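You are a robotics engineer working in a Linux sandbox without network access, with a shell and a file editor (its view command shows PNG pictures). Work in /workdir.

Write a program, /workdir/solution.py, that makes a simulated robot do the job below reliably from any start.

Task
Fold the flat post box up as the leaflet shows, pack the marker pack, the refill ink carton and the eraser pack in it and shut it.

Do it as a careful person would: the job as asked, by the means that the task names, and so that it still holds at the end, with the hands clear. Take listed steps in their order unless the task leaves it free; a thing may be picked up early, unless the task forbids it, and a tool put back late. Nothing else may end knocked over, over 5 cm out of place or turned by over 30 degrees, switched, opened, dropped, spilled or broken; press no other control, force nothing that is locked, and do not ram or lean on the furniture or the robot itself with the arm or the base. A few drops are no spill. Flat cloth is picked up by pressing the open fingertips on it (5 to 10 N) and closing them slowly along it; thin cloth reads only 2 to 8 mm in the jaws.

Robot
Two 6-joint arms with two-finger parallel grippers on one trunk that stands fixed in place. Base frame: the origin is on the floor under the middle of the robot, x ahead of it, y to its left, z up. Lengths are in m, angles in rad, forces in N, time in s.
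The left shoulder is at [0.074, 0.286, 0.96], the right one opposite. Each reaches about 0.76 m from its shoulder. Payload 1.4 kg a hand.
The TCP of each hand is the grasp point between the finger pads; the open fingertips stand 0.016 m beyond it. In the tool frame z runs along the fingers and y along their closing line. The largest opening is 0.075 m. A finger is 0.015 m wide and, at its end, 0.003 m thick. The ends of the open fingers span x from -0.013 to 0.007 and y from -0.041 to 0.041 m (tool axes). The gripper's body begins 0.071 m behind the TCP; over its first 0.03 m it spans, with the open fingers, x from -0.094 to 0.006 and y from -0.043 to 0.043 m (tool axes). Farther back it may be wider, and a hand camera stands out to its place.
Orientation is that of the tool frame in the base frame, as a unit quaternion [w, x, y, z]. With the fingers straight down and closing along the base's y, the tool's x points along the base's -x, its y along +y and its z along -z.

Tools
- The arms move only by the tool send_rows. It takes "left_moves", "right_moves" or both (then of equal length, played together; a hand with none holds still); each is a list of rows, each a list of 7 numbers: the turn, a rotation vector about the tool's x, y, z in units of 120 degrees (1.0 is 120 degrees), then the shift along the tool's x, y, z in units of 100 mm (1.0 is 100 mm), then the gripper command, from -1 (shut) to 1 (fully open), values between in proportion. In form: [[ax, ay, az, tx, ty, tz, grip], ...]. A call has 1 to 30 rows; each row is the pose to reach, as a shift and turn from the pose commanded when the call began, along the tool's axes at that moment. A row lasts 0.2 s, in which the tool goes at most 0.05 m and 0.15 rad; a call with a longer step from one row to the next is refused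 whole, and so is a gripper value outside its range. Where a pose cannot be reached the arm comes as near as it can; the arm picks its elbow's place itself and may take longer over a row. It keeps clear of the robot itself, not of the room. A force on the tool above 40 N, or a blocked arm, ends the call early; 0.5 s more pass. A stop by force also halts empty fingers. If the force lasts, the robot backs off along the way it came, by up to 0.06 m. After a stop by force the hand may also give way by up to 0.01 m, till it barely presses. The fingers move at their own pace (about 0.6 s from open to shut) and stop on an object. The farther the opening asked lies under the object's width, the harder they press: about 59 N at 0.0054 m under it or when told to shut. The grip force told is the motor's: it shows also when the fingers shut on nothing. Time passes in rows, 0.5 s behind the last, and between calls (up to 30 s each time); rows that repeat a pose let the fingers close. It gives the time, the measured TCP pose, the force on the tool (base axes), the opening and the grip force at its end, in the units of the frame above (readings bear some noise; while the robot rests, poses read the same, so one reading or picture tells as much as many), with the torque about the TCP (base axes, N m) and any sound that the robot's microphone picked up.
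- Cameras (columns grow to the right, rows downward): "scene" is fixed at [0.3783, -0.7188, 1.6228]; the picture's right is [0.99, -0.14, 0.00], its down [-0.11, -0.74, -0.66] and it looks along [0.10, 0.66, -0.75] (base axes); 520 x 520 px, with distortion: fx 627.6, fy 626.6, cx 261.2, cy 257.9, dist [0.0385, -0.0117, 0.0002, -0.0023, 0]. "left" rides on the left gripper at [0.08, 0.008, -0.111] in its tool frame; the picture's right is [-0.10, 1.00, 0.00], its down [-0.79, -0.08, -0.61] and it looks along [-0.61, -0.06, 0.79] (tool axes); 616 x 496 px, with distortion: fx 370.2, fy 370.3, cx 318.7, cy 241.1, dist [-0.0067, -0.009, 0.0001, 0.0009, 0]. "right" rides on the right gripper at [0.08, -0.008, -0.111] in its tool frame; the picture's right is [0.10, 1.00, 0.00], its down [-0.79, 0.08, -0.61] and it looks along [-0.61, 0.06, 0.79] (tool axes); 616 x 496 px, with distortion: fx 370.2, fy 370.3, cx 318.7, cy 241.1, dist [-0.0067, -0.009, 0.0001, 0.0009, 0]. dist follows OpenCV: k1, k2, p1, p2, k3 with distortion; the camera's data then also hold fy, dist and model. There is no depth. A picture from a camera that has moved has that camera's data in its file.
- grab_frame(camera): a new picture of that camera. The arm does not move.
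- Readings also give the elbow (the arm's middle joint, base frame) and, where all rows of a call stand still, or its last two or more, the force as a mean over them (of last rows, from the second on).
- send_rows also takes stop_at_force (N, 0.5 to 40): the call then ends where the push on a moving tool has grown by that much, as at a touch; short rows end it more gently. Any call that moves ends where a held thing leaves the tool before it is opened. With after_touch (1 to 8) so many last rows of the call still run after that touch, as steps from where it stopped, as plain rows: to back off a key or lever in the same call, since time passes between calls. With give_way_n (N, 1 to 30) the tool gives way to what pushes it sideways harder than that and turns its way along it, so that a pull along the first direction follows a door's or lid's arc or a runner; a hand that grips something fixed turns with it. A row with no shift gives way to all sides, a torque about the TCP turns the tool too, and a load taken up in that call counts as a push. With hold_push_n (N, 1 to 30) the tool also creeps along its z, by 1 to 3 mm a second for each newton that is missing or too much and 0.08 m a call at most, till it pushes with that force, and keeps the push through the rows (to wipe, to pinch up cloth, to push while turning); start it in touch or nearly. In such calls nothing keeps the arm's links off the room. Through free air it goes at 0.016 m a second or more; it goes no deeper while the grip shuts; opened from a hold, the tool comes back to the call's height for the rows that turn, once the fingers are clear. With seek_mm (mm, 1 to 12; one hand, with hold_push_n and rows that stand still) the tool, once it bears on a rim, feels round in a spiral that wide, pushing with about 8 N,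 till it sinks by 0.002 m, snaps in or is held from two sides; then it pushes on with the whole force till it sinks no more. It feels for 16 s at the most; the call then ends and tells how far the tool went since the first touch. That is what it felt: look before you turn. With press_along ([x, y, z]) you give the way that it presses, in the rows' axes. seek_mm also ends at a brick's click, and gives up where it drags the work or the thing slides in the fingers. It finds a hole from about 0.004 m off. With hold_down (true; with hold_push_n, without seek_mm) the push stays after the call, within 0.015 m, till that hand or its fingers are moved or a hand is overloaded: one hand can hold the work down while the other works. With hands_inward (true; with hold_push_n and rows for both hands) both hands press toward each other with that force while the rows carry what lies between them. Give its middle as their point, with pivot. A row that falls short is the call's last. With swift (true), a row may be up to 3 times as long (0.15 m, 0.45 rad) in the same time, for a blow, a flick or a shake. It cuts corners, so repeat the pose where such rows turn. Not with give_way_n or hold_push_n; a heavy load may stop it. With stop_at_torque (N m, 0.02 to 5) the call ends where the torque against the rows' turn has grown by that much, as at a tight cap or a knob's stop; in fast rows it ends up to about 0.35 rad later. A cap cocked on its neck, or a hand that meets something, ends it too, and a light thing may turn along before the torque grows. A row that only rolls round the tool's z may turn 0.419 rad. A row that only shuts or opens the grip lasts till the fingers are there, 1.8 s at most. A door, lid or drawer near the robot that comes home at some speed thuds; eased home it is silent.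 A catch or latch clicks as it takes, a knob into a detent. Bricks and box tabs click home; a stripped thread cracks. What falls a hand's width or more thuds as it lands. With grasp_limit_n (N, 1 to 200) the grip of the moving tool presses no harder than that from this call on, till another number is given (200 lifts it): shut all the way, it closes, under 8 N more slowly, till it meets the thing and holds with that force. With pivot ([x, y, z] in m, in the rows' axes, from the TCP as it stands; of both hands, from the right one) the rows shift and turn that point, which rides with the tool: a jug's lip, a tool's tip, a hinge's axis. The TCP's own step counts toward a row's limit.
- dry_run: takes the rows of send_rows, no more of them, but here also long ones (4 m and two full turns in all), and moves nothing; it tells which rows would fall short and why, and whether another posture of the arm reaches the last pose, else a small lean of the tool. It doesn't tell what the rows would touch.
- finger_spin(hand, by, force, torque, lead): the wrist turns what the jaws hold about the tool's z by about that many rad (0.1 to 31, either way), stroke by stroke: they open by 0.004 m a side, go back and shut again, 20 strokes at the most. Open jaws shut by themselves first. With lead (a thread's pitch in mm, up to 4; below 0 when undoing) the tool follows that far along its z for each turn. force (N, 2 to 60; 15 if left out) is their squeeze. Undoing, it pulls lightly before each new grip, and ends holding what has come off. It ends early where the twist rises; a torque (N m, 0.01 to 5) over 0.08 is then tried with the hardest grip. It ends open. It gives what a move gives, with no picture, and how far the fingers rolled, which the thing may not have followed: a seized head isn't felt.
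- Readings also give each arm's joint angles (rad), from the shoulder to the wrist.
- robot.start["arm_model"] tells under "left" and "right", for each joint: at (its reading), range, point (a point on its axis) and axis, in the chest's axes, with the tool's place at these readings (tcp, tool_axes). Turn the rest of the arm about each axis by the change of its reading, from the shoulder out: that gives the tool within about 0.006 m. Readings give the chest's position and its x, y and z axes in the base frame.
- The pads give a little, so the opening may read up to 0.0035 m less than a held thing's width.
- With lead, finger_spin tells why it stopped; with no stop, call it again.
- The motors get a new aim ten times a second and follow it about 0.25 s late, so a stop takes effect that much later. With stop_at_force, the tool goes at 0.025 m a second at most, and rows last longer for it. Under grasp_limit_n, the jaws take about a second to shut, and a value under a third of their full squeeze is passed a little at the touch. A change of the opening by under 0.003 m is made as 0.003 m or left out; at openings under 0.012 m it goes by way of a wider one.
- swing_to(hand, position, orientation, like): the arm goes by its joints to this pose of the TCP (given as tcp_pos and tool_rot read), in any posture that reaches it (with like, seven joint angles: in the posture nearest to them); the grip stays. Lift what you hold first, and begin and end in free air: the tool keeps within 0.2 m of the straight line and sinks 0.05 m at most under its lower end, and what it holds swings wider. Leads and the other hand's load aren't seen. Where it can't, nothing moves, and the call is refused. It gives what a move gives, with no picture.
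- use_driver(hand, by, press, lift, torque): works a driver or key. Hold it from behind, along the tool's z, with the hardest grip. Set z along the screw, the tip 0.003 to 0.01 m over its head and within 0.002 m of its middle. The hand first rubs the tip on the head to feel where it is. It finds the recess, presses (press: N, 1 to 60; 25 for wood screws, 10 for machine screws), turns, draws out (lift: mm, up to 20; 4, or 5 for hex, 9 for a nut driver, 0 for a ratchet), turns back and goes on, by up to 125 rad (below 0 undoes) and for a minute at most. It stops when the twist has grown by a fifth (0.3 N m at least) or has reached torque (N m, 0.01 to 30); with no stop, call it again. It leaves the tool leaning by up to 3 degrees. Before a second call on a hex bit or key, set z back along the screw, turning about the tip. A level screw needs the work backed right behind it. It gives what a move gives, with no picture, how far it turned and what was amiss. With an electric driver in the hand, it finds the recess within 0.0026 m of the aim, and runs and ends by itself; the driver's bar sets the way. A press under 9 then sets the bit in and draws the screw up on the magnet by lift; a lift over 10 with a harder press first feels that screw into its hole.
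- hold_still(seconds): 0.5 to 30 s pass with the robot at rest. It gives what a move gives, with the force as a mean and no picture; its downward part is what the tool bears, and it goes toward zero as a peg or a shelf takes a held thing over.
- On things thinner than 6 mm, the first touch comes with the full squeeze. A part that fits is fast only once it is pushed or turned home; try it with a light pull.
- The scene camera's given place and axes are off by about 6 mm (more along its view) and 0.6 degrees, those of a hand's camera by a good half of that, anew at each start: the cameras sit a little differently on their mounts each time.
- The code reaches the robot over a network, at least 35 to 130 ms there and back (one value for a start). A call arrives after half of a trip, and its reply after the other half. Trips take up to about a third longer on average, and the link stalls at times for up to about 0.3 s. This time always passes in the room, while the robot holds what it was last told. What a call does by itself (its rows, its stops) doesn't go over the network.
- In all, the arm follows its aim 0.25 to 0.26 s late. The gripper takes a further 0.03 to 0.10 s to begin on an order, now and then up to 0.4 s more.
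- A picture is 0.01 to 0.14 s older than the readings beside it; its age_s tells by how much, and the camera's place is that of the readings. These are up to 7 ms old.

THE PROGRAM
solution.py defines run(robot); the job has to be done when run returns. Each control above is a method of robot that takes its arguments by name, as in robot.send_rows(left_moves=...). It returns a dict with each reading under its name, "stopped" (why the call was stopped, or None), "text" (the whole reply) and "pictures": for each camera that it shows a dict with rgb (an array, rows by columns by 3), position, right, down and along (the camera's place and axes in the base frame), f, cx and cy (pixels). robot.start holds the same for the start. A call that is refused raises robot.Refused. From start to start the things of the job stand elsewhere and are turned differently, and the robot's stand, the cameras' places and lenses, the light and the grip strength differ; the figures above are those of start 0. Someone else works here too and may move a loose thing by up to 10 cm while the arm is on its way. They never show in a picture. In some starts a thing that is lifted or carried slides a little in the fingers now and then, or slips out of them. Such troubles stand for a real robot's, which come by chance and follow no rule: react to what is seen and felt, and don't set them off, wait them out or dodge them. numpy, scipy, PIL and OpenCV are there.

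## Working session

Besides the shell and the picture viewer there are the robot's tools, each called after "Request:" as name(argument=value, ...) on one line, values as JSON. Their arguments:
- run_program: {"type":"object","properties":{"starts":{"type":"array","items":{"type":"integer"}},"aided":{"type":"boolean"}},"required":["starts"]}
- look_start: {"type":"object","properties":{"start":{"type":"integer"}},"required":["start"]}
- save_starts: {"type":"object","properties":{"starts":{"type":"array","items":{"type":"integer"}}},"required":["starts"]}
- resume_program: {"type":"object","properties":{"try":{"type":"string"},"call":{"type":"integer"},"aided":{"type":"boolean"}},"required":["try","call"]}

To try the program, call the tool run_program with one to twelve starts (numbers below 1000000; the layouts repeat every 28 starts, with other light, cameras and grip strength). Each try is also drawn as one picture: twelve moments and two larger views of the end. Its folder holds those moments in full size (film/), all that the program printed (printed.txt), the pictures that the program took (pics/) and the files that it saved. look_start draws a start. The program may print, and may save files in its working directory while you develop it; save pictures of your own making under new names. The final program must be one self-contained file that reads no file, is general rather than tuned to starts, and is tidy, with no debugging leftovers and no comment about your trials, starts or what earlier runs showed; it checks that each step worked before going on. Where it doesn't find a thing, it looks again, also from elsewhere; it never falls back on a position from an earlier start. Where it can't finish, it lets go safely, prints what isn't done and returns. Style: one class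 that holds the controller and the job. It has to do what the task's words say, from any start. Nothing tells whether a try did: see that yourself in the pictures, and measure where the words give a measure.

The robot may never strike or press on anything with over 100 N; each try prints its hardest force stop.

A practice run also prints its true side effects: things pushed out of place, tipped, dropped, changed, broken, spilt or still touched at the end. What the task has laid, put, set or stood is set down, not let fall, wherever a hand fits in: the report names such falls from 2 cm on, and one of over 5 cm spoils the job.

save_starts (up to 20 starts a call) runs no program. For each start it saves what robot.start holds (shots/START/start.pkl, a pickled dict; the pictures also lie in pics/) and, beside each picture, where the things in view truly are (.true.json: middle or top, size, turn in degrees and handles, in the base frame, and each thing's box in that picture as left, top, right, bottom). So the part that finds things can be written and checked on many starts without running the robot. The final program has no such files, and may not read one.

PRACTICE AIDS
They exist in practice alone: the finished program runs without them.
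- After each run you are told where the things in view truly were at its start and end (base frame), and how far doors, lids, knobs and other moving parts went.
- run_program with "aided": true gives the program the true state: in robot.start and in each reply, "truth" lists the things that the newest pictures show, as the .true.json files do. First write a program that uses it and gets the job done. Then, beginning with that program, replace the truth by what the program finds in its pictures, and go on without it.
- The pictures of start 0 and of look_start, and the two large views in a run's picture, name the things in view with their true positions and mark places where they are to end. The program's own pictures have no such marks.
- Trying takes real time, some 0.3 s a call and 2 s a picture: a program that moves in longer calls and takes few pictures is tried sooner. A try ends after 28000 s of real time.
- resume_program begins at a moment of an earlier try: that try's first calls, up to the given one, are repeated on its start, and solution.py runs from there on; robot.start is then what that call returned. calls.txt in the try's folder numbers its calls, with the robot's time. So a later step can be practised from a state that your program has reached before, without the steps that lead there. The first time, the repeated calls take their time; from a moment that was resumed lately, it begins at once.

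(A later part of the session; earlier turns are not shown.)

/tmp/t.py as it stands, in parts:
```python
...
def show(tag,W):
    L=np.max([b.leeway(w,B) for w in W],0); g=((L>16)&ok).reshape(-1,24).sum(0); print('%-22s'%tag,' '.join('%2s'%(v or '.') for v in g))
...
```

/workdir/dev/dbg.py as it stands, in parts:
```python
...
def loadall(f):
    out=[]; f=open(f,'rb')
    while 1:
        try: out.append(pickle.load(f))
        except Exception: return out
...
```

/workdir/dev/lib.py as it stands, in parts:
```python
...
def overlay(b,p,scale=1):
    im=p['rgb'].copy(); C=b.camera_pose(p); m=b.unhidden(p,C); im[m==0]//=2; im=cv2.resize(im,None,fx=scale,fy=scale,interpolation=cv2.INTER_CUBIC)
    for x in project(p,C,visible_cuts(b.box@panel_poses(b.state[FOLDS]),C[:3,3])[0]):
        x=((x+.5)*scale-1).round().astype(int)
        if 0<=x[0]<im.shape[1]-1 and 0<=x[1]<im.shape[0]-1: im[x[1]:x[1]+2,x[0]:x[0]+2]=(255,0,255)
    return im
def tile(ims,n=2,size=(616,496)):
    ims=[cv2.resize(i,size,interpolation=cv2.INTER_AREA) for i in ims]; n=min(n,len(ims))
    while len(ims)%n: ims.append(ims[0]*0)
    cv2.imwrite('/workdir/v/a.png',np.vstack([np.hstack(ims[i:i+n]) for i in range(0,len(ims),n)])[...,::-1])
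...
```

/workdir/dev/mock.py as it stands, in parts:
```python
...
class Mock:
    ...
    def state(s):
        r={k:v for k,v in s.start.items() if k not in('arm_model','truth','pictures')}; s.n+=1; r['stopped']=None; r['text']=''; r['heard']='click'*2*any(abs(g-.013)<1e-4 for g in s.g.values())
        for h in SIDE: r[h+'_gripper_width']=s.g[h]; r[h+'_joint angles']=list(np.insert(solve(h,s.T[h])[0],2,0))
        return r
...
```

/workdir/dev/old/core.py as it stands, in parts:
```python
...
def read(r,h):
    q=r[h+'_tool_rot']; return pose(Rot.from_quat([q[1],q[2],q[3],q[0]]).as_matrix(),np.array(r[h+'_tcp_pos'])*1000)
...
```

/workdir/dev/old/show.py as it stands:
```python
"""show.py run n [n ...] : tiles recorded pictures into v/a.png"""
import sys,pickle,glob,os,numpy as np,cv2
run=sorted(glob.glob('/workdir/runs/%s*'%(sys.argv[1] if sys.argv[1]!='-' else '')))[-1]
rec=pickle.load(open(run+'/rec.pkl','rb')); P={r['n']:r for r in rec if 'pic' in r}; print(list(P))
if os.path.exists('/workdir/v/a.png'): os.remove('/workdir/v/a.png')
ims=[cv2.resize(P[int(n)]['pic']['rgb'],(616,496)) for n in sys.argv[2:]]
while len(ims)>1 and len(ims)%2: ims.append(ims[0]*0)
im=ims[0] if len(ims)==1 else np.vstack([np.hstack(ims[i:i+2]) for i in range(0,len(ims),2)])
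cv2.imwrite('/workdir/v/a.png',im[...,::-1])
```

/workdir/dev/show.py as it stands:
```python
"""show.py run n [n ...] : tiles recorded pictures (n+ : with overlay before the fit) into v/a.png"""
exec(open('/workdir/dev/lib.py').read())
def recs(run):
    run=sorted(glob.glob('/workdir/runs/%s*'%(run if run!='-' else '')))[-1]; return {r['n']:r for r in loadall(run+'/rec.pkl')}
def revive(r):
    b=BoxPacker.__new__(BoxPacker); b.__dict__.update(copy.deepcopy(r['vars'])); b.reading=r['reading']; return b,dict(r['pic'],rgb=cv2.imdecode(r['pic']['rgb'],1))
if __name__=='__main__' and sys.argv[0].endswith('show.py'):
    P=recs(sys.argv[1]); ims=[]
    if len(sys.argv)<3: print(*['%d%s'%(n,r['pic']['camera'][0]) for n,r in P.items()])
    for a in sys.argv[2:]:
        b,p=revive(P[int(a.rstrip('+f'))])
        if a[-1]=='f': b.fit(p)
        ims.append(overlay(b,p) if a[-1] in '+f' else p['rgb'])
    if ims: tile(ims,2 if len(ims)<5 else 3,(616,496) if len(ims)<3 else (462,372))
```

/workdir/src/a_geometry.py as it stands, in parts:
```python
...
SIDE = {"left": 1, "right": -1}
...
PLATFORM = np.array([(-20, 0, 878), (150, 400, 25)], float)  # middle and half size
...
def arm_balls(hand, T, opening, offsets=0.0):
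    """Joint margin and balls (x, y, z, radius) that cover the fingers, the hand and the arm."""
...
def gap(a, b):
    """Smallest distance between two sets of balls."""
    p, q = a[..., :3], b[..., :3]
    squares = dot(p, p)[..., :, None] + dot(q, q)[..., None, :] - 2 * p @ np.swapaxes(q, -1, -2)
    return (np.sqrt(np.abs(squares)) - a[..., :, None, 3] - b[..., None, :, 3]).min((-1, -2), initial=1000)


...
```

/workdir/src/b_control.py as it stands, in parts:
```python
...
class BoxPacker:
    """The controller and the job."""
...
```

Request:
run_program(starts=[1,2,4,6], aided=true)

```text
start 1: the program ran to its end; ended at 1421 s after 715 calls; force stops 5, the hardest at 44 N; side effects: none; picture: runs/076_start1/film.png
truly, at the start (base frame, m): flat post box middle [0.452, 0.174, 0.741], turned -29.0 degrees; marker pack middle [0.534, -0.295, 0.758], turned 175.0 degrees; flat post box inside top [0.453, 0.175, 0.743], turned -29.0 degrees; refill ink carton middle [0.565, -0.213, 0.76], turned 168.0 degrees; eraser pack middle [0.545, -0.13, 0.757], turned 180.0 degrees; flat post box left front ear middle [0.309, 0.153, 0.741], turned to -0.0 degrees (shut 90.0, open 0.0); flat post box wall top middle [0.397, 0.075, 0.741], turned to -0.0 degrees (shut 90.0, open 0.0); flat post box inner wall middle [0.384, 0.051, 0.741], turned to -0.0 degrees (shut 90.0, open 0.0); flat post box front wall middle [0.41, 0.099, 0.741], turned to -0.0 degrees (shut 90.0, open 0.0); flat post box left side middle [0.351, 0.23, 0.741], turned to 0.0 degrees (shut 90.0, open 0.0); flat post box right front ear middle [0.511, 0.041, 0.741], turned to -0.0 degrees (shut 90.0, open 0.0); flat post box left back ear middle [0.392, 0.304, 0.741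], turned to 0.0 degrees (shut 90.0, open 0.0); flat post box back wall middle [0.494, 0.249, 0.741], turned to -0.0 degrees (shut 90.0, open 0.0); flat post box right side middle [0.553, 0.118, 0.741], turned to 0.0 degrees (shut 90.0, open 0.0); flat post box right back ear middle [0.594, 0.192, 0.741], turned to 0.0 degrees (shut 90.0, open 0.0); flat post box left lid wing middle [0.442, 0.372, 0.741], turned to 0.0 degrees (shut 90.0, open 0.0)
truly, at the end (base frame, m): flat post box middle [0.463, 0.058, 0.742], turned 14.0 degrees; marker pack middle [0.532, -0.317, 0.758], turned -177.0 degrees; flat post box inside top [0.462, 0.059, 0.743], turned 14.0 degrees; refill ink carton middle [0.55, -0.232, 0.76], turned 176.0 degrees; eraser pack middle [0.518, -0.152, 0.757], turned -172.0 degrees; flat post box lid flap middle [0.406, 0.293, 0.742], turned to -0.0 degrees (shut 90.0, open 0.0); flat post box left lid wing middle [0.321, 0.197, 0.742], turned to 0.0 degrees (shut 90.0, open 0.0); flat post box lid middle [0.424, 0.219, 0.742], turned to -0.0 degrees (shut 90.0, open 0.0); flat post box right lid wing middle [0.525, 0.247, 0.742], turned to 0.2 degrees (shut 90.0, open 0.0)
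truly, parts that move: flat post box left front ear turns from 90 (shut) to 0 (open) degrees: -0 at the start, -32.7 to 159.8 on the way, 89.6 at the end; flat post box wall top turns from 90 (shut) to 0 (open) degrees: -0 at the start, -2 to 81.6 on the way, 79.1 at the end; flat post box inner wall turns from 90 (shut) to 0 (open) degrees: -0 at the start, -8 to 125.3 on the way, 99.9 at the end; flat post box front wall turns from 90 (shut) to 0 (open) degrees: -0 at the start, -3.2 to 95.2 on the way, 89.5 at the end; flat post box left side turns from 90 (shut) to 0 (open) degrees: 0 at the start, 0 to 148.2 on the way, 88.8 at the end; flat post box right front ear turns from 90 (shut) to 0 (open) degrees: -0 at the start, -26.6 to 162.4 on the way, 89.6 at the end; flat post box left back ear turns from 90 (shut) to 0 (open) degrees: 0 at the start, -32.6 to 162.2 on the way, 67.5 at the end; flat post box back wall turns from 90 (shut) to 0 (open) degrees: -0 at the start, -3.1 to 1.2 on the way, 0 at the end

start 2: the program ran to its end; ended at 766 s after 375 calls; force stops 0; side effects: none; picture: runs/076_start2/film.png
truly, at the start (base frame, m): flat post box middle [0.295, 0.134, 0.741], turned -70.0 degrees; marker pack middle [0.338, -0.248, 0.758], turned 128.0 degrees; flat post box inside top [0.297, 0.134, 0.743], turned -70.0 degrees; refill ink carton middle [0.418, -0.214, 0.76], turned 121.0 degrees; eraser pack middle [0.465, -0.143, 0.757], turned 133.0 degrees; goods work board middle [0.407, -0.198, 0.744], turned 126.0 degrees; flat post box back wall middle [0.376, 0.163, 0.741], turned to -0.0 degrees (shut 90.0, open 0.0); flat post box front wall middle [0.215, 0.105, 0.741], turned to -0.0 degrees (shut 90.0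, open 0.0); flat post box right side middle [0.335, 0.025, 0.741], turned to 0.0 degrees (shut 90.0, open 0.0); flat post box wall top middle [0.189, 0.095, 0.741], turned to -0.0 degrees (shut 90.0, open 0.0); flat post box right back ear middle [0.415, 0.054, 0.741], turned to 0.0 degrees (shut 90.0, open 0.0); flat post box right front ear middle [0.253, -0.005, 0.741], turned to -0.0 degrees (shut 90.0, open 0.0); flat post box left side middle [0.256, 0.243, 0.741], turned to 0.0 degrees (shut 90.0, open 0.0); flat post box inner wall middle [0.164, 0.086, 0.741], turned to -0.0 degrees (shut 90.0, open 0.0); flat post box left back ear middle [0.336, 0.271, 0.741], turned to 0.0 degrees (shut 90.0, open 0.0); flat post box left front ear middle [0.174, 0.213, 0.741], turned to -0.0 degrees (shut 90.0, open 0.0)
truly, at the end (base frame, m): flat post box middle [0.394, 0.273, 0.741], turned 172.0 degrees; flat post box inside top [0.394, 0.271, 0.743], turned 172.0 degrees; refill ink carton middle [0.418, -0.214, 0.76], turned 121.0 degrees; eraser pack middle [0.465, -0.143, 0.757], turned 133.0 degrees; flat post box right front ear middle [0.338, 0.342, 0.768], turned to 85.8 degrees (shut 90.0, open 0.0); flat post box inner wall middle [0.413, 0.412, 0.742], turned to 0.1 degrees (shut 90.0, open 0.0); flat post box wall top middle [0.41, 0.385, 0.742], turned to -0.1 degrees (shut 90.0, open 0.0); flat post box right side middle [0.301, 0.286, 0.766], turned to 84.3 degrees (shut 90.0, open 0.0); flat post box front wall middle [0.406, 0.358, 0.742], turned to 0.0 degrees (shut 90.0, open 0.0); flat post box left front ear middle [0.464, 0.325, 0.766], turned to 84.9 degrees (shut 90.0, open 0.0); flat post box right back ear middle [0.32, 0.223, 0.768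], turned to 85.7 degrees (shut 90.0, open 0.0); flat post box left side middle [0.485, 0.261, 0.766], turned to 90.0 degrees (shut 90.0, open 0.0); goods work board middle [0.407, -0.198, 0.744], turned 126.0 degrees; flat post box back wall middle [0.383, 0.188, 0.741], turned to 0.0 degrees (shut 90.0, open 0.0); flat post box left back ear middle [0.45, 0.205, 0.765], turned to 85.2 degrees (shut 90.0, open 0.0)
truly, parts that move: flat post box back wall turns from 90 (shut) to 0 (open) degrees: -0 at the start, -3.3 to 0.8 on the way, 0 at the end; flat post box front wall turns from 90 (shut) to 0 (open) degrees: -0 at the start, -1.6 to 0.9 on the way, 0 at the end; flat post box right side turns from 90 (shut) to 0 (open) degrees: 0 at the start, 0 to 147.9 on the way, 84.3 at the end; flat post box wall top turns from 90 (shut) to 0 (open) degrees: -0 at the start, -0.1 to 0.5 on the way, -0.1 at the end; flat post box right back ear turns from 90 (shut) to 0 (open) degrees: 0 at the start, -31.6 to 162.6 on the way, 85.7 at the end; flat post box right front ear turns from 90 (shut) to 0 (open) degrees: -0 at the start, -31.7 to 163.7 on the way, 85.8 at the end; flat post box left side turns from 90 (shut) to 0 (open) degrees: 0 at the start, 0 to 161 on the way, 90 at the end; flat post box inner wall turns from 90 (shut) to 0 (open) degrees: -0 at the start, -0.1 to 0.7 on the way, 0.1 at the end

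start 4: the program ran to its end; ended at 365 s after 261 calls; force stops 0; side effects: none; picture: runs/076_start4/film.png
truly, at the start (base frame, m): flat post box middle [0.514, 0.118, 0.741], turned 5.0 degrees; marker pack middle [0.581, -0.189, 0.758], turned -55.0 degrees; flat post box inside top [0.514, 0.12, 0.743], turned 5.0 degrees; refill ink carton middle [0.499, -0.219, 0.76], turned -62.0 degrees; eraser pack middle [0.448, -0.288, 0.757], turned -50.0 degrees; flat post box left side middle [0.398, 0.108, 0.741], turned to 0.0 degrees (shut 90.0, open 0.0); goods work board middle [0.51, -0.236, 0.744], turned -57.0 degrees; flat post box left back ear middle [0.391, 0.193, 0.741], turned to 0.0 degrees (shut 90.0, open 0.0); flat post box left front ear middle [0.406, 0.021, 0.741], turned to -0.0 degrees (shut 90.0, open 0.0); flat post box left lid wing middle [0.395, 0.278, 0.741], turned to 0.0 degrees (shut 90.0, open 0.0); flat post box back wall middle [0.506, 0.204, 0.741], turned to -0.0 degrees (shut 90.0, open 0.0); flat post box inner wall middle [0.526, -0.021, 0.741], turned to -0.0 degrees (shut 90.0, open 0.0); flat post box front wall middle [0.521, 0.033, 0.741], turned to -0.0 degrees (shut 90.0, open 0.0); flat post box wall top middle [0.524, 0.006, 0.741], turned to -0.0 degrees (shut 90.0, open 0.0); flat post box lid middle [0.499, 0.284, 0.741], turned to -0.0 degrees (shut 90.0, open 0.0); flat post box lid flap middle [0.493, 0.36, 0.741], turned to 0.0 degrees (shut 90.0, open 0.0)
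truly, at the end (base frame, m): flat post box middle [0.48, 0.08, 0.742], turned 11.0 degrees; marker pack middle [0.581, -0.189, 0.758], turned -55.0 degrees; flat post box inside top [0.48, 0.082, 0.743], turned 11.0 degrees; refill ink carton middle [0.499, -0.219, 0.76], turned -62.0 degrees; eraser pack middle [0.448, -0.288, 0.757], turned -50.0 degrees; flat post box lid flap middle [0.433, 0.318, 0.742], turned to 0.0 degrees (shut 90.0, open 0.0); flat post box left lid wing middle [0.344, 0.225, 0.742], turned to 0.0 degrees (shut 90.0, open 0.0); flat post box lid middle [0.448, 0.243, 0.742], turned to -0.0 degrees (shut 90.0, open 0.0); goods work board middle [0.51, -0.236, 0.744], turned -57.0 degrees
truly, parts that move: flat post box left side turns from 90 (shut) to 0 (open) degrees: 0 at the start, 0 to 14.7 on the way, 0.8 at the end; flat post box left back ear turns from 90 (shut) to 0 (open) degrees: 0 at the start, 0 to 0 on the way, 0 at the end; flat post box left front ear turns from 90 (shut) to 0 (open) degrees: -0 at the start, -0 to -0 on the way, 0 at the end; flat post box left lid wing turns from 90 (shut) to 0 (open) degrees: 0 at the start, 0 to 0 on the way, 0 at the end; flat post box back wall turns from 90 (shut) to 0 (open) degrees: -0 at the start, -0 to 0.4 on the way, 0 at the end; flat post box inner wall turns from 90 (shut) to 0 (open) degrees: -0 at the start, -0 to -0 on the way, -0 at the end; flat post box front wall turns from 90 (shut) to 0 (open) degrees: -0 at the start, -0 to 0.4 on the way, 0.2 at the end; flat post box wall top turns from 90 (shut) to 0 (open) degrees: -0 at the start, -0 to -0 on the way, -0 at the end

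start 6: the program ran to its end; ended at 437 s after 305 calls; force stops 0; side effects: none; picture: runs/076_start6/film.png
truly, at the start (base frame, m): flat post box middle [0.362, 0.062, 0.741], turned -51.0 degrees; marker pack middle [0.46, -0.301, 0.758], turned -79.0 degrees; flat post box inside top [0.363, 0.063, 0.743], turned -51.0 degrees; refill ink carton middle [0.373, -0.295, 0.76], turned -86.0 degrees; eraser pack middle [0.299, -0.338, 0.757], turned -74.0 degrees; flat post box wall top middle [0.275, -0.009, 0.741], turned to -0.0 degrees (shut 90.0, open 0.0); flat post box front wall middle [0.296, 0.008, 0.741], turned to -0.0 degrees (shut 90.0, open 0.0); flat post box inner wall middle [0.254, -0.027, 0.741], turned to -0.0 degrees (shut 90.0, open 0.0); flat post box left front ear middle [0.221, 0.096, 0.741], turned to -0.0 degrees (shut 90.0, open 0.0); goods work board middle [0.376, -0.315, 0.744], turned -81.0 degrees; flat post box right front ear middle [0.368, -0.082, 0.741], turned to -0.0 degrees (shut 90.0, open 0.0); flat post box left side middle [0.289, 0.152, 0.741], turned to 0.0 degrees (shut 90.0, open 0.0); flat post box right side middle [0.436, -0.027, 0.741], turned to 0.0 degrees (shut 90.0, open 0.0); flat post box back wall middle [0.428, 0.117, 0.741], turned to -0.0 degrees (shut 90.0, open 0.0); flat post box left back ear middle [0.355, 0.206, 0.741], turned to 0.0 degrees (shut 90.0, open 0.0); flat post box right back ear middle [0.501, 0.027, 0.741], turned to 0.0 degrees (shut 90.0, open 0.0)
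truly, at the end (base frame, m): flat post box middle [0.375, 0.07, 0.742], turned -55.0 degrees; marker pack middle [0.46, -0.301, 0.758], turned -79.0 degrees; flat post box inside top [0.377, 0.071, 0.743], turned -55.0 degrees; refill ink carton middle [0.373, -0.295, 0.76], turned -86.0 degrees; eraser pack middle [0.299, -0.338, 0.757], turned -74.0 degrees; goods work board middle [0.376, -0.315, 0.744], turned -81.0 degrees; flat post box left back ear middle [0.38, 0.205, 0.765], turned to -32.3 degrees (shut 90.0, open 0.0); flat post box left lid wing middle [0.453, 0.253, 0.742], turned to 0.0 degrees (shut 90.0, open 0.0); flat post box left side middle [0.322, 0.146, 0.766], turned to 86.7 degrees (shut 90.0, open 0.0)
truly, parts that move: flat post box wall top turns from 90 (shut) to 0 (open) degrees: -0 at the start, -0 to -0 on the way, -0 at the end; flat post box front wall turns from 90 (shut) to 0 (open) degrees: -0 at the start, -0 to -0 on the way, -0 at the end; flat post box inner wall turns from 90 (shut) to 0 (open) degrees: -0 at the start, -0 to 0.1 on the way, 0.1 at the end; flat post box left front ear turns from 90 (shut) to 0 (open) degrees: -0 at the start, -66.4 to -0 on the way, -32.9 at the end; flat post box right front ear turns from 90 (shut) to 0 (open) degrees: -0 at the start, -23.1 to -0 on the way, -7.3 at the end; flat post box left side turns from 90 (shut) to 0 (open) degrees: 0 at the start, 0 to 158.3 on the way, 86.7 at the end; flat post box right side turns from 90 (shut) to 0 (open) degrees: 0 at the start, 0 to 145 on the way, 82.2 at the end; flat post box back wall turns from 90 (shut) to 0 (open) degrees: -0 at the start, -0 to -0 on the way, 0 at the end
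```

```bash
cd /workdir; python dev/lg.py '076:*' | cut -c1-520
```

```text
### 076_start1
left side l[0 -.2 -1] [-20 -33.5] [.6 .4 -.7] @19 |prise l [-3 115 15] w44/3N ls=6 |release ls=60 <54 l 0.83 [-3 5 0] lfe=-8?(0)>
left side l[.1 -.2 -1] @57 |enter |release lfe=-13 ls=84 lbe=-13
carry to [372 118 13] left 16 1
right side r[0 .2 -1] [-20 33.5] [.2 -.4 -.9] @99 |prise r [-13 -107 12] w45/5N rs=6 |release rs=1
right side r[0 .2 -1] @131 |prise r [-12 -107 11] w45/4N rs=8 |release rs=4
right side r[0 .2 -1] [-30 33.5] [.2 -.4 -.9] @171 |prise r [-40 -105 13] w45/4N rs=11 |release rfe=-9 rs=82 rbe=-9
right back ear l[0 0 -1] [-145 -60] [.2 .6 -.8] @219 |grip w2/55N ls=80 rs=90 rbe=28 |swing rs=87 rbe=156 |release rs=83 rbe=84
left back ear l[0 0 -1] @231 |grip w2/55N ls=89 lbe=26 |swing front=-3 lbe=162 |release front=-1 ls=84 lbe=86
carry to [417 258 -58] left 16 0
left front ear l[0 0 -1] [150 -60] [0 .5 -.9] @259 |grip w2/54N lfe=26 ls=89 |swing lfe=160 back=-2 lid=2 |release lfe=85 ls=84 back=0 lid=0
right front ear l[0 0 -1] @271 |grip w2/55N rfe=27 rs=91 |swing rfe=162 back=-2 lid=2 |release rfe=86 back=0 rs=83 lid=0
front l[.2 0 -1] [28.4 -20] [.1 .6 -.8] <288 l 0.67 [-6 2 -0] rbe=84(78)> @289 # 292 (left hand): the force on the tool passed its limit at 44 N (the readings are from after the  |prise l [-155 -32 13] w44/0N rbe=77 |grip w44/0N |release # 296 (right hand): the arm was blocked (hand on something outside) <297 l 0.74 [-7 3 0] rs=86(79) rbe=84(74)>
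front l[.2 0 -1] [28.4 -40] [0 .5 -.9] <301 r 0.64 [-6 1 -0] rbe=84(69)> <305 l 0.64 [-7 2 -0] rs=86(92)> @306 # 308 ["left arm would meet the robot's body;"] |prise l [-149 -39 8] w44/3N rs=92 rbe=72 |grip w44/3N |release # 312 (right hand): the arm was blocked (hand on something outside)
front l[.2 0 -1] [28.4 0] [-.2 .6 -.8] @322 |prise l [-149 -3 10] w44/3N rs=83 rbe=69 # 327 (left hand): the force on the tool passed its limit at 40 N (the readings are from after the  |grip w44/0N |release # 330 (right hand): the arm was blocked (hand on something outside)
front l[.2 0 -1] [28.4 -20] [.1 .6 -.8] <335 r 0.58 [-6 5 -0] rbe=84(66)> @340 # 342 ["left arm would meet the robot's body;"] |prise l [-148 -40 8] w44/3N rs=78 rbe=66 |grip w44/3N |release
front l[.2 0 -1] [28.4 0] [-.2 .6 -.8] @356 |prise l [-148 0 12] w44/3N |grip w2/55N top=13 inner=28 |release top=1 inner=11 front=49 <376 l 0.66 [-5 3 0] top=15?(1) inner=1?(11)>
carry to [396 124 -120] left 16 3
inner l[0 .6 -.8] [8 -30] [-.4 -.2 -.9] @396 |roll l [-76 -21 41] w30/0N lfe=116 top=14 inner=17 front=95 ls=76 rfe=119 |squeeze l [-66 -18 27] w0/42N lfe=113 inner=22 <402 l 0.44 [-9 3 -3] front=60?(81) top=47?(8) inner=48?(14) ls=83(74)> 403 REFIND <407 s 0.62 [-8 -2 0] front=77(54) top=92?(6)>
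inner l[.4 .6 -.6] [8 0] [-.6 .1 -.8] @417 # 418 (left hand): the held thing left the tool |roll l [-85 -28 30] w34/30N lfe=85 top=12 inner=18 front=71 rfe=89 |squeeze l [-87 -26 23] w35/49N top=29 inner=24 front=54 rfe=86 |squeeze l [-88 -26 20] w36/51N top=42 inner=21 front=48 |squeeze l [-87 -25 18] w36/52N top=46 front=46 <428 l 0.00 FAILED [18 35 -3] top=48?(22)> <429 s 0.49 [18 31 -0] > 429 REFIND <435 l 0.53 [-8 -1 1] lbe=87(67)>
inner l[.4 .6 -.6] [8 0] [-.6 .1 -.8] @443 # 444 (left hand): the held thing left the tool |roll l [-87 -23 30] w30/2N top=23 inner=16 front=44 ls=72 rfe=77 lbe=67 rs=80 |squeeze l [-88 -19 30] w10/54N top=57 inner=7 front=39 rs=82 <451 r 0.00 FAILED [5 30 -0] front=89(47) top=78(49) inner=102(3) rs=89(80) rfe=89(78)> |press r [-84 32 20] w4/0N l [-93 -23 29] w14/2N lfe=91 top=49 front=33 ls=92 rs=80 |seat r [-83 31 16] w3/0N l [-93 -26 28] w9/55N top=64 inner=2 |press r [-82 31 19] w4/0N l [-92 -28 30] w13/2N lfe=
inner l[.4 .6 -.6] [8 0] [-.6 .1 -.8] @488 |roll l [-59 -20 35] w46/46N lfe=85 top=26 inner=77 front=65 ls=83 rfe=85 rs=78 |squeeze l [-62 -19 34] w46/45N top=31 front=58 rfe=82 rs=81 |squeeze l [-64 -20 31] w45/54N top=35 front=56 |squeeze l [-65 -20 30] w45/55N top=38 front=53
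inner l[.4 .6 -.6] @501 |roll l [-44 -18 50] w32/8N lfe=103 top=29 inner=72 front=92 rfe=102 # 504 (left hand): the force on the tool passed its limit at 44 N (the readings are from after the  |squeeze l [-56 -12 58] w28/0N lfe=89 top=52 inner=57 front=85 ls=85 rfe=89 rs=84 |squeeze l [-55 0 52] w8/34N top=59 inner=100 front=89 ls=87 rs=87 <510 r 0.74 [-12 -6 1] top=79(55) inner=103(112)> |press r [-18 51 8] w4/0N l [-55 -0 53] w13/0N top=45 inner=96 front=87 |seat r [-16 48 2] w3/0N l [-55 -0 53] w7/55N top=40 inn
inner l[.4 .6 -.6] [8 0] [-.6 .1 -.8] @542 # 543 (left hand): the held thing left the tool |roll l [-50 -27 27] w30/1N top=44 inner=105 |squeeze l [-57 -33 10] w8/43N top=57 inner=122 front=91 ls=88 rs=88 <550 r 0.87 [-6 -1 -0] top=79(58) inner=104(121)> |press r [-47 58 44] w4/2N l [-56 -33 11] w11/3N top=62 inner=116 # 556 heard: click, click |seat r [-44 56 38] w5/4N l [-55 -33 11] w8/56N top=82 inner=99 <560 l 0.56 [-12 -13 2] lbe=87(68)>
carry to [450 67 -256] left 16 0 <563 l 0.64 [-7 1 1] top=85(79)>
back l[-.2 0 -1] [20 0] [.4 -.3 -.9] @576 |prise l w44/2N top=79 # 581 (left hand): the force on the tool passed its limit at 41 N (the readings are from after the  |grip l w44/0N |raise l w44/0N |turn l w44/0N |release l w44/0N
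back l[-.2 0 -1] [20 0] [.4 -.3 -.9] @596 |prise l w44/2N |grip l w0/42N |raise l w0/42N |turn l w0/42N |release l w0/42N <607 l 0.48 [-11 11 -1] back=10(0) flap=14(-0)>
back l[-.4 -.4 -.8] [20 0] [.4 -.3 -.9] <611 r 0.00 FAILED [-11 11 -1] lid=28(-0)> 611 REFIND
back l[-.4 -.4 -.8] [20 0] [.4 -.3 -.9] <618 r 0.00 FAILED [-6 4 0] > <621 l 0.00 FAILED [-6 4 0] > @621 |grip l w0/40N |raise l w0/40N |turn l w0/40N |release l w0/40N
back l[-.2 0 -1] [20 0] [.4 -.3 -.9] @638 |prise l w44/3N |grip l w0/39N |raise l w0/39N |turn l w0/39N |release l w0/39N
back l[-.4 -.1 -.9] [20 0] [.4 -.3 -.9] <653 r 0.00 FAILED [-8 10 -0] > 653 REFIND
back l[-.4 -.1 -.9] [20 0] [.4 -.3 -.9] <660 r 0.00 FAILED [-6 4 -0] > <663 l 0.00 FAILED [-7 4 -0] > @663 |grip l w0/39N |raise l w0/39N |turn l w0/39N |release l w0/39N
back l[-.2 0 -1] [20 0] [.4 -.3 -.9] @680 |prise l w44/2N |grip l w0/39N |raise l w0/39N |turn l w0/39N |release l w0/39N
back l[-.2 0 -1] [20 0] [.4 -.3 -.9] @700 |prise l w44/2N # 705 (left hand): the force on the tool passed its limit at 43 N (the readings are from after the  |grip l w44/0N |raise l w44/0N |turn l w44/0N |release l w44/0N
Stopped: failed with the back Not done: folding the lid's flap and wings, packing the goods, shutting the box.

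### 076_start2 <7 s 0.79 [26 7 1] > <8 l 0.86 [17 -1 -1] >
right side r[0 .2 -1] [50 33.5] [0 -.5 -.9] <14 l 0.85 [15 -1 -1] > @19 |prise r [31 -115 14] w45/4N rs=6 |release rs=84 rbe=-12 rfe=-12
carry to [335 134 -5] left 16 0
left side l[0 -.2 -1] [30 -33.5] [-.2 .4 -.9] @70 |prise l [37 115 12] w44/3N ls=5 |release ls=90 lbe=-40 lfe=-40 <104 l 0.65 [13 -4 0] ls=81(90) lfe=-8?(-40) lbe=-8?(-40)>
right back ear r[.2 .1 -1] [-85 60] [0 -.5 -.9] @115 |grip r w2/58N rs=90 rbe=25 |swing rbe=163 |release rs=84 rbe=86
carry to [387 237 -53] left 16 0
left front ear l[0 0 -1] [150 -60] [-.2 .4 -.9] @140 |grip w2/58N lfe=26 |swing lfe=162 |release lfe=85
right front ear l[0 0 -1] @152 # 153 ["left arm would meet the robot's body; s"] |grip w60/0N |swing |release # 157 ["left arm would meet the robot's body; s"] 159 REFIND
left back ear l[0 0 -1] [-145 -60] [-.6 .2 -.8] # 171 ["right arm would meet the robot's body; "] # 172 left arm would meet the other arm # 174 left arm would meet the other arm @174 # 175 left arm would meet the other arm |grip w60/0N |swing |release # 179 left arm would meet the other arm # 182 ["right arm would meet the robot's body; "]
left back ear l[0 0 -1] [-145 -60] [-.6 .2 -.8] # 186 ["right arm would meet the robot's body; "] # 187 left arm would meet the other arm # 189 left arm would meet the other arm @189 # 190 left arm would meet the other arm |grip w60/0N |swing |release # 194 left arm would meet the other arm # 197 ["right arm would meet the robot's body; "]
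right front ear l[-.2 .1 -1] [150 -60] [-.2 .4 -.9] <200 r 0.82 [16 -2 -0] > @205 |grip w2/58N rs=90 rfe=27 |swing back=-3 rfe=164 lid=3 |release back=-1 rs=85 rfe=86 lid=1 <214 l 0.73 [14 0 0] rfe=95(86)>
left back ear l[-.2 .1 -1] [-145 -60] [-.6 .4 -.7] @223 |grip l w2/58N lbe=27 |swing front=-2 lbe=163 |release front=0 lbe=86
carry to [383 232 -99] left 16 0
front l[.2 0 -1] [8.4 0] [-.6 -.1 -.8] @252 |prise l [-145 -10 12] w44/1N |grip w0/40N |release <261 l 0.61 [17 -2 -0] >
front l[.2 0 -1] [28.4 20] [-.6 .2 -.8] <269 l 0.59 [13 -1 -0] inner=6?(0)> @270 |prise l [-144 29 12] w44/2N |grip w0/42N |release
front l[.2 0 -1] [8.4 -20] [-.4 .3 -.9] @289 |prise l [-143 -12 12] w44/1N |grip w0/44N |release <298 l 0.64 [13 1 -1] front=-7(0) top=14?(-0)>
front l[.2 0 -1] [28.4 20] [-.6 .2 -.8] @308 |prise l [-144 31 13] w44/2N |grip w0/44N |release <317 l 0.75 [17 -1 -0] >
front l[.2 0 -1] [28.4 0] [-.6 .2 -.8] @326 |prise l [-146 -10 13] w44/2N |grip w0/44N |release <335 l 0.58 [15 2 -2] >
front l[.2 0 -1] [28.4 0] [-.6 .2 -.8] @344 |prise l [-148 -9 13] w44/1N |grip w0/39N |release <353 l 0.63 [17 -1 -0] >
front l[.2 0 -1] [28.4 0] [-.4 .3 -.9] @362 |prise l [-143 32 13] w44/2N |grip w0/44N |release <371 l 0.69 [15 -3 -0] >
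Stopped: failed with the front Not done: folding the walls, folding the lid's flap and wings, packing the goods, shutting the box.

### 076_start4
carry to [440 87 95] left 16 0
left side l[0 -.2 -1] [-20 -58.5] [.7 0 -.7] @28 |prise l [-6 112 12] w44/3N ls=6 |release ls=-0 <58 l 0.76 [0 -7 -0] ls=34(-0)>
left side r[.4 -.3 -.9] [20 -58.5] [-.6 -.1 -.8] @70 |enter |release
left side r[.6 -.3 -.7] @98 |enter |release
left side r[0 -.2 -1] # 124 right arm would meet the other arm # 126 right arm would meet the other arm @126 |prise r [-13 111 13] w45/4N ls=6 |release ls=0
left side r[0 -.2 -1] # 156 right arm would meet the other arm # 158 right arm would meet the other arm @158 |prise r [-12 112 13] w45/4N ls=7 |release ls=0
left side r[0 -.2 -1] @193 |prise r [-13 113 13] w45/4N ls=6 |release ls=0
left side r[0 -.2 -1] @227 |prise r [-13 112 13] w45/3N ls=6 |release ls=1
Stopped: failed with the left side and the right side Not done: folding the walls, folding the lid's flap and wings, packing the goods, shutting the box.

### 076_start6
right side r[0 .2 -1] [-10 33.5] [0 -.5 -.9] @19 |prise r [-30 -119 11] w45/4N rs=6 |release rs=11
right side r[0 .2 -1] @54 |prise r [-28 -108 12] w45/2N rs=29 |release rs=19
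right side r[.6 .3 -.7] @86 |enter |release rfe=-7 rs=82 rbe=-7
left side l[0 -.2 -1] [50 -58.5] [.4 .2 -.9] @125 |prise l [19 110 12] w44/3N # 151 the left forearm leant on something, up to 10 N # 152 the left forearm leant on something, up to 6 N # 153 the left forearm leant on something, up to 7 N # 154 the left forearm leant on something, up to 7 N # 155 the left forearm leant on something, up to 8 N # 156 the left forearm leant on something, up to 10 N # 157 the left forearm leant on something, up to 10 N # 158 the left forearm leant on something, up to 10 N # 159 the left
left side l[.1 -.2 -1] @164 |enter |release lfe=-33 ls=87 lbe=-32 <190 l 0.63 [8 -1 0] lfe=-8?(-33) lbe=-8?(-32)>
left back ear l[0 0 -1] [-145 -60] [.4 .2 -.9] @199 |grip l w0/42N |swing l w0/42N |release l w0/42N
left back ear l[.2 -.1 -1] [-145 0] [.2 .4 -.9] @215 |grip l w0/42N |swing l w0/42N |release l w0/42N <222 l 0.71 [8 -2 0] ls=81(87)>
left back ear l[0 0 -1] [-145 -60] [.4 .2 -.9] @231 |grip l w0/38N |swing l w0/38N |release l w0/38N
left back ear l[.2 -.1 -1] [-145 0] [.2 .4 -.9] @247 |grip l w0/42N |swing l w0/42N |release l w0/42N
left back ear l[0 0 -1] [-145 -60] [.4 .2 -.9] @263 |grip l w0/42N |swing l w0/42N |release l w0/42N
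left back ear l[.2 -.1 -1] [-145 0] [.2 .4 -.9] @279 |grip l w0/43N |swing l w0/43N |release l w0/43N
left back ear l[0 0 -1] [-145 -60] [.4 .2 -.9] @295 |grip l w0/42N |swing l w0/42N |release l w0/42N
Stopped: failed with the left front ear and the left back ear and the right front ear and the right back ear Not done: folding the walls, folding the lid's flap and wings, packing the goods, shutting the box.
```

```bash
cd /workdir && cat > /tmp/s.py <<'EOF'
exec(open('/workdir/dev/show.py').read())
np.set_printoptions(precision=2)
for run,ns in (('076_start1',(292,308,327,342,581,705)),('076_start2',(153,171,172)),('076_start4',(124,)),('076_start6',(151,))):
    S=loadall('/workdir/runs/%s/state.pkl'%run)
    for n in ns:
        x=[x for x in S if x['vars']['n']==n][0]; b=BoxPacker.__new__(BoxPacker); b.__dict__.update(x['vars']); B={}
        for h in SIDE:
            B[h]=arm_balls(h,b.sent[h],b.effort[h][0])[1]; d=np.linalg.norm(np.maximum(np.abs(B[h][:,:3]-PLATFORM[0])-PLATFORM[1],0),axis=-1)-B[h][:,3]
            if h=='left' or n in(171,124): print(run[-1],n,h[0],x['q'][h],b.sent[h][:3,3].round(),'plat',d.argmin(),d.min().round(),B[h][d.argmin(),:3].round(),end=' ')
        print('gap',gap(B['left'],B['right']).round())
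ims=[]
P=recs('076_start1')
for n in (293,328,582,399,401): ims.append(revive(P[min(P,key=lambda k:abs(k-n))])[1]['rgb'])
P=recs('076_start6'); ims.append(overlay(*revive(P[222])))
tile(ims,3,(462,372))
EOF
python /tmp/s.py; grep -E "^(293|328|582|706|291|325|579) " runs/076_start1/log.txt | cut -c1-120
```

```text
1 292 l [-0.44  0.18  2.77 -0.38  1.41  0.35] [317. 376. 769.] plat 14 52.0 [200. 310. 829.] gap 66.0
1 308 l [-0.35  0.19  2.69 -0.17  1.44  0.11] [309. 327. 763.] plat 14 33.0 [180. 304. 830.] gap 118.0
1 327 l [-0.65  0.31  2.64 -0.33  1.12  0.28] [331. 400. 771.] plat 14 59.0 [209. 347. 834.] gap 139.0
1 342 l [-0.38  0.21  2.64 -0.11  1.41  0.04] [307. 333. 761.] plat 14 32.0 [180. 316. 833.] gap 90.0
1 581 l [-0.26  0.38  2.52 -0.31  1.18  0.37] [384. 307. 771.] plat 14 102.0 [252. 289. 834.] gap 179.0
1 705 l [-0.26  0.38  2.62 -0.52  1.2   0.41] [386. 308. 772.] plat 14 102.0 [250. 284. 821.] gap 178.0
2 153 l [ 0.   -0.06  2.66  0.65  1.58  1.75] [226. 259. 809.] plat 2 35.0 [191. 307. 861.] gap 136.0
2 171 l [-0.84  0.14  1.66  1.26  1.58  0.01] [252. 512. 984.] plat 22 143.0 [  86.  329. 1091.] 2 171 r [ 1.26  1.13  0.88  0.55  1.16 -1.53] [229. 315. 810.] plat 11 14.0 [184. 273. 897.] gap 113.0
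2 172 l [0.04 0.89 1.11 1.22 1.56 1.76] [523. 250. 844.] plat 22 105.0 [ 183.  298. 1043.] gap 4.0
4 124 l [0.17 1.03 1.35 0.42 0.97 0.03] [452. 161. 647.] plat 22 82.0 [ 200.  273. 1010.] 4 124 r [ 0.94  0.86  1.25  0.88  1.53 -0.63] [349.  62. 810.] plat 22 99.0 [ 132. -204. 1047.] gap 34.0
6 151 l [0.59 0.56 1.98 0.57 1.96 1.28] [363. 120. 770.] plat 14 119.0 [271.  36. 848.] gap 24.0
293 prise l [-155.4  -32.5   13.4] F [ 1 -2  4] w44/0N [429. 261. -57.] rbe=77
328 grip l [-154.9   -1.8   18. ] F [-1 -1  6] w44/0N [418. 265. -59.] 
582 grip l [260.9  14.9  17.4] F [ 2 -1  6] w44/0N [460.  56. 104.] 
706 grip l [260.7  14.8  18.8] F [3 4 7] w44/0N [463.  58. 104.] 
```

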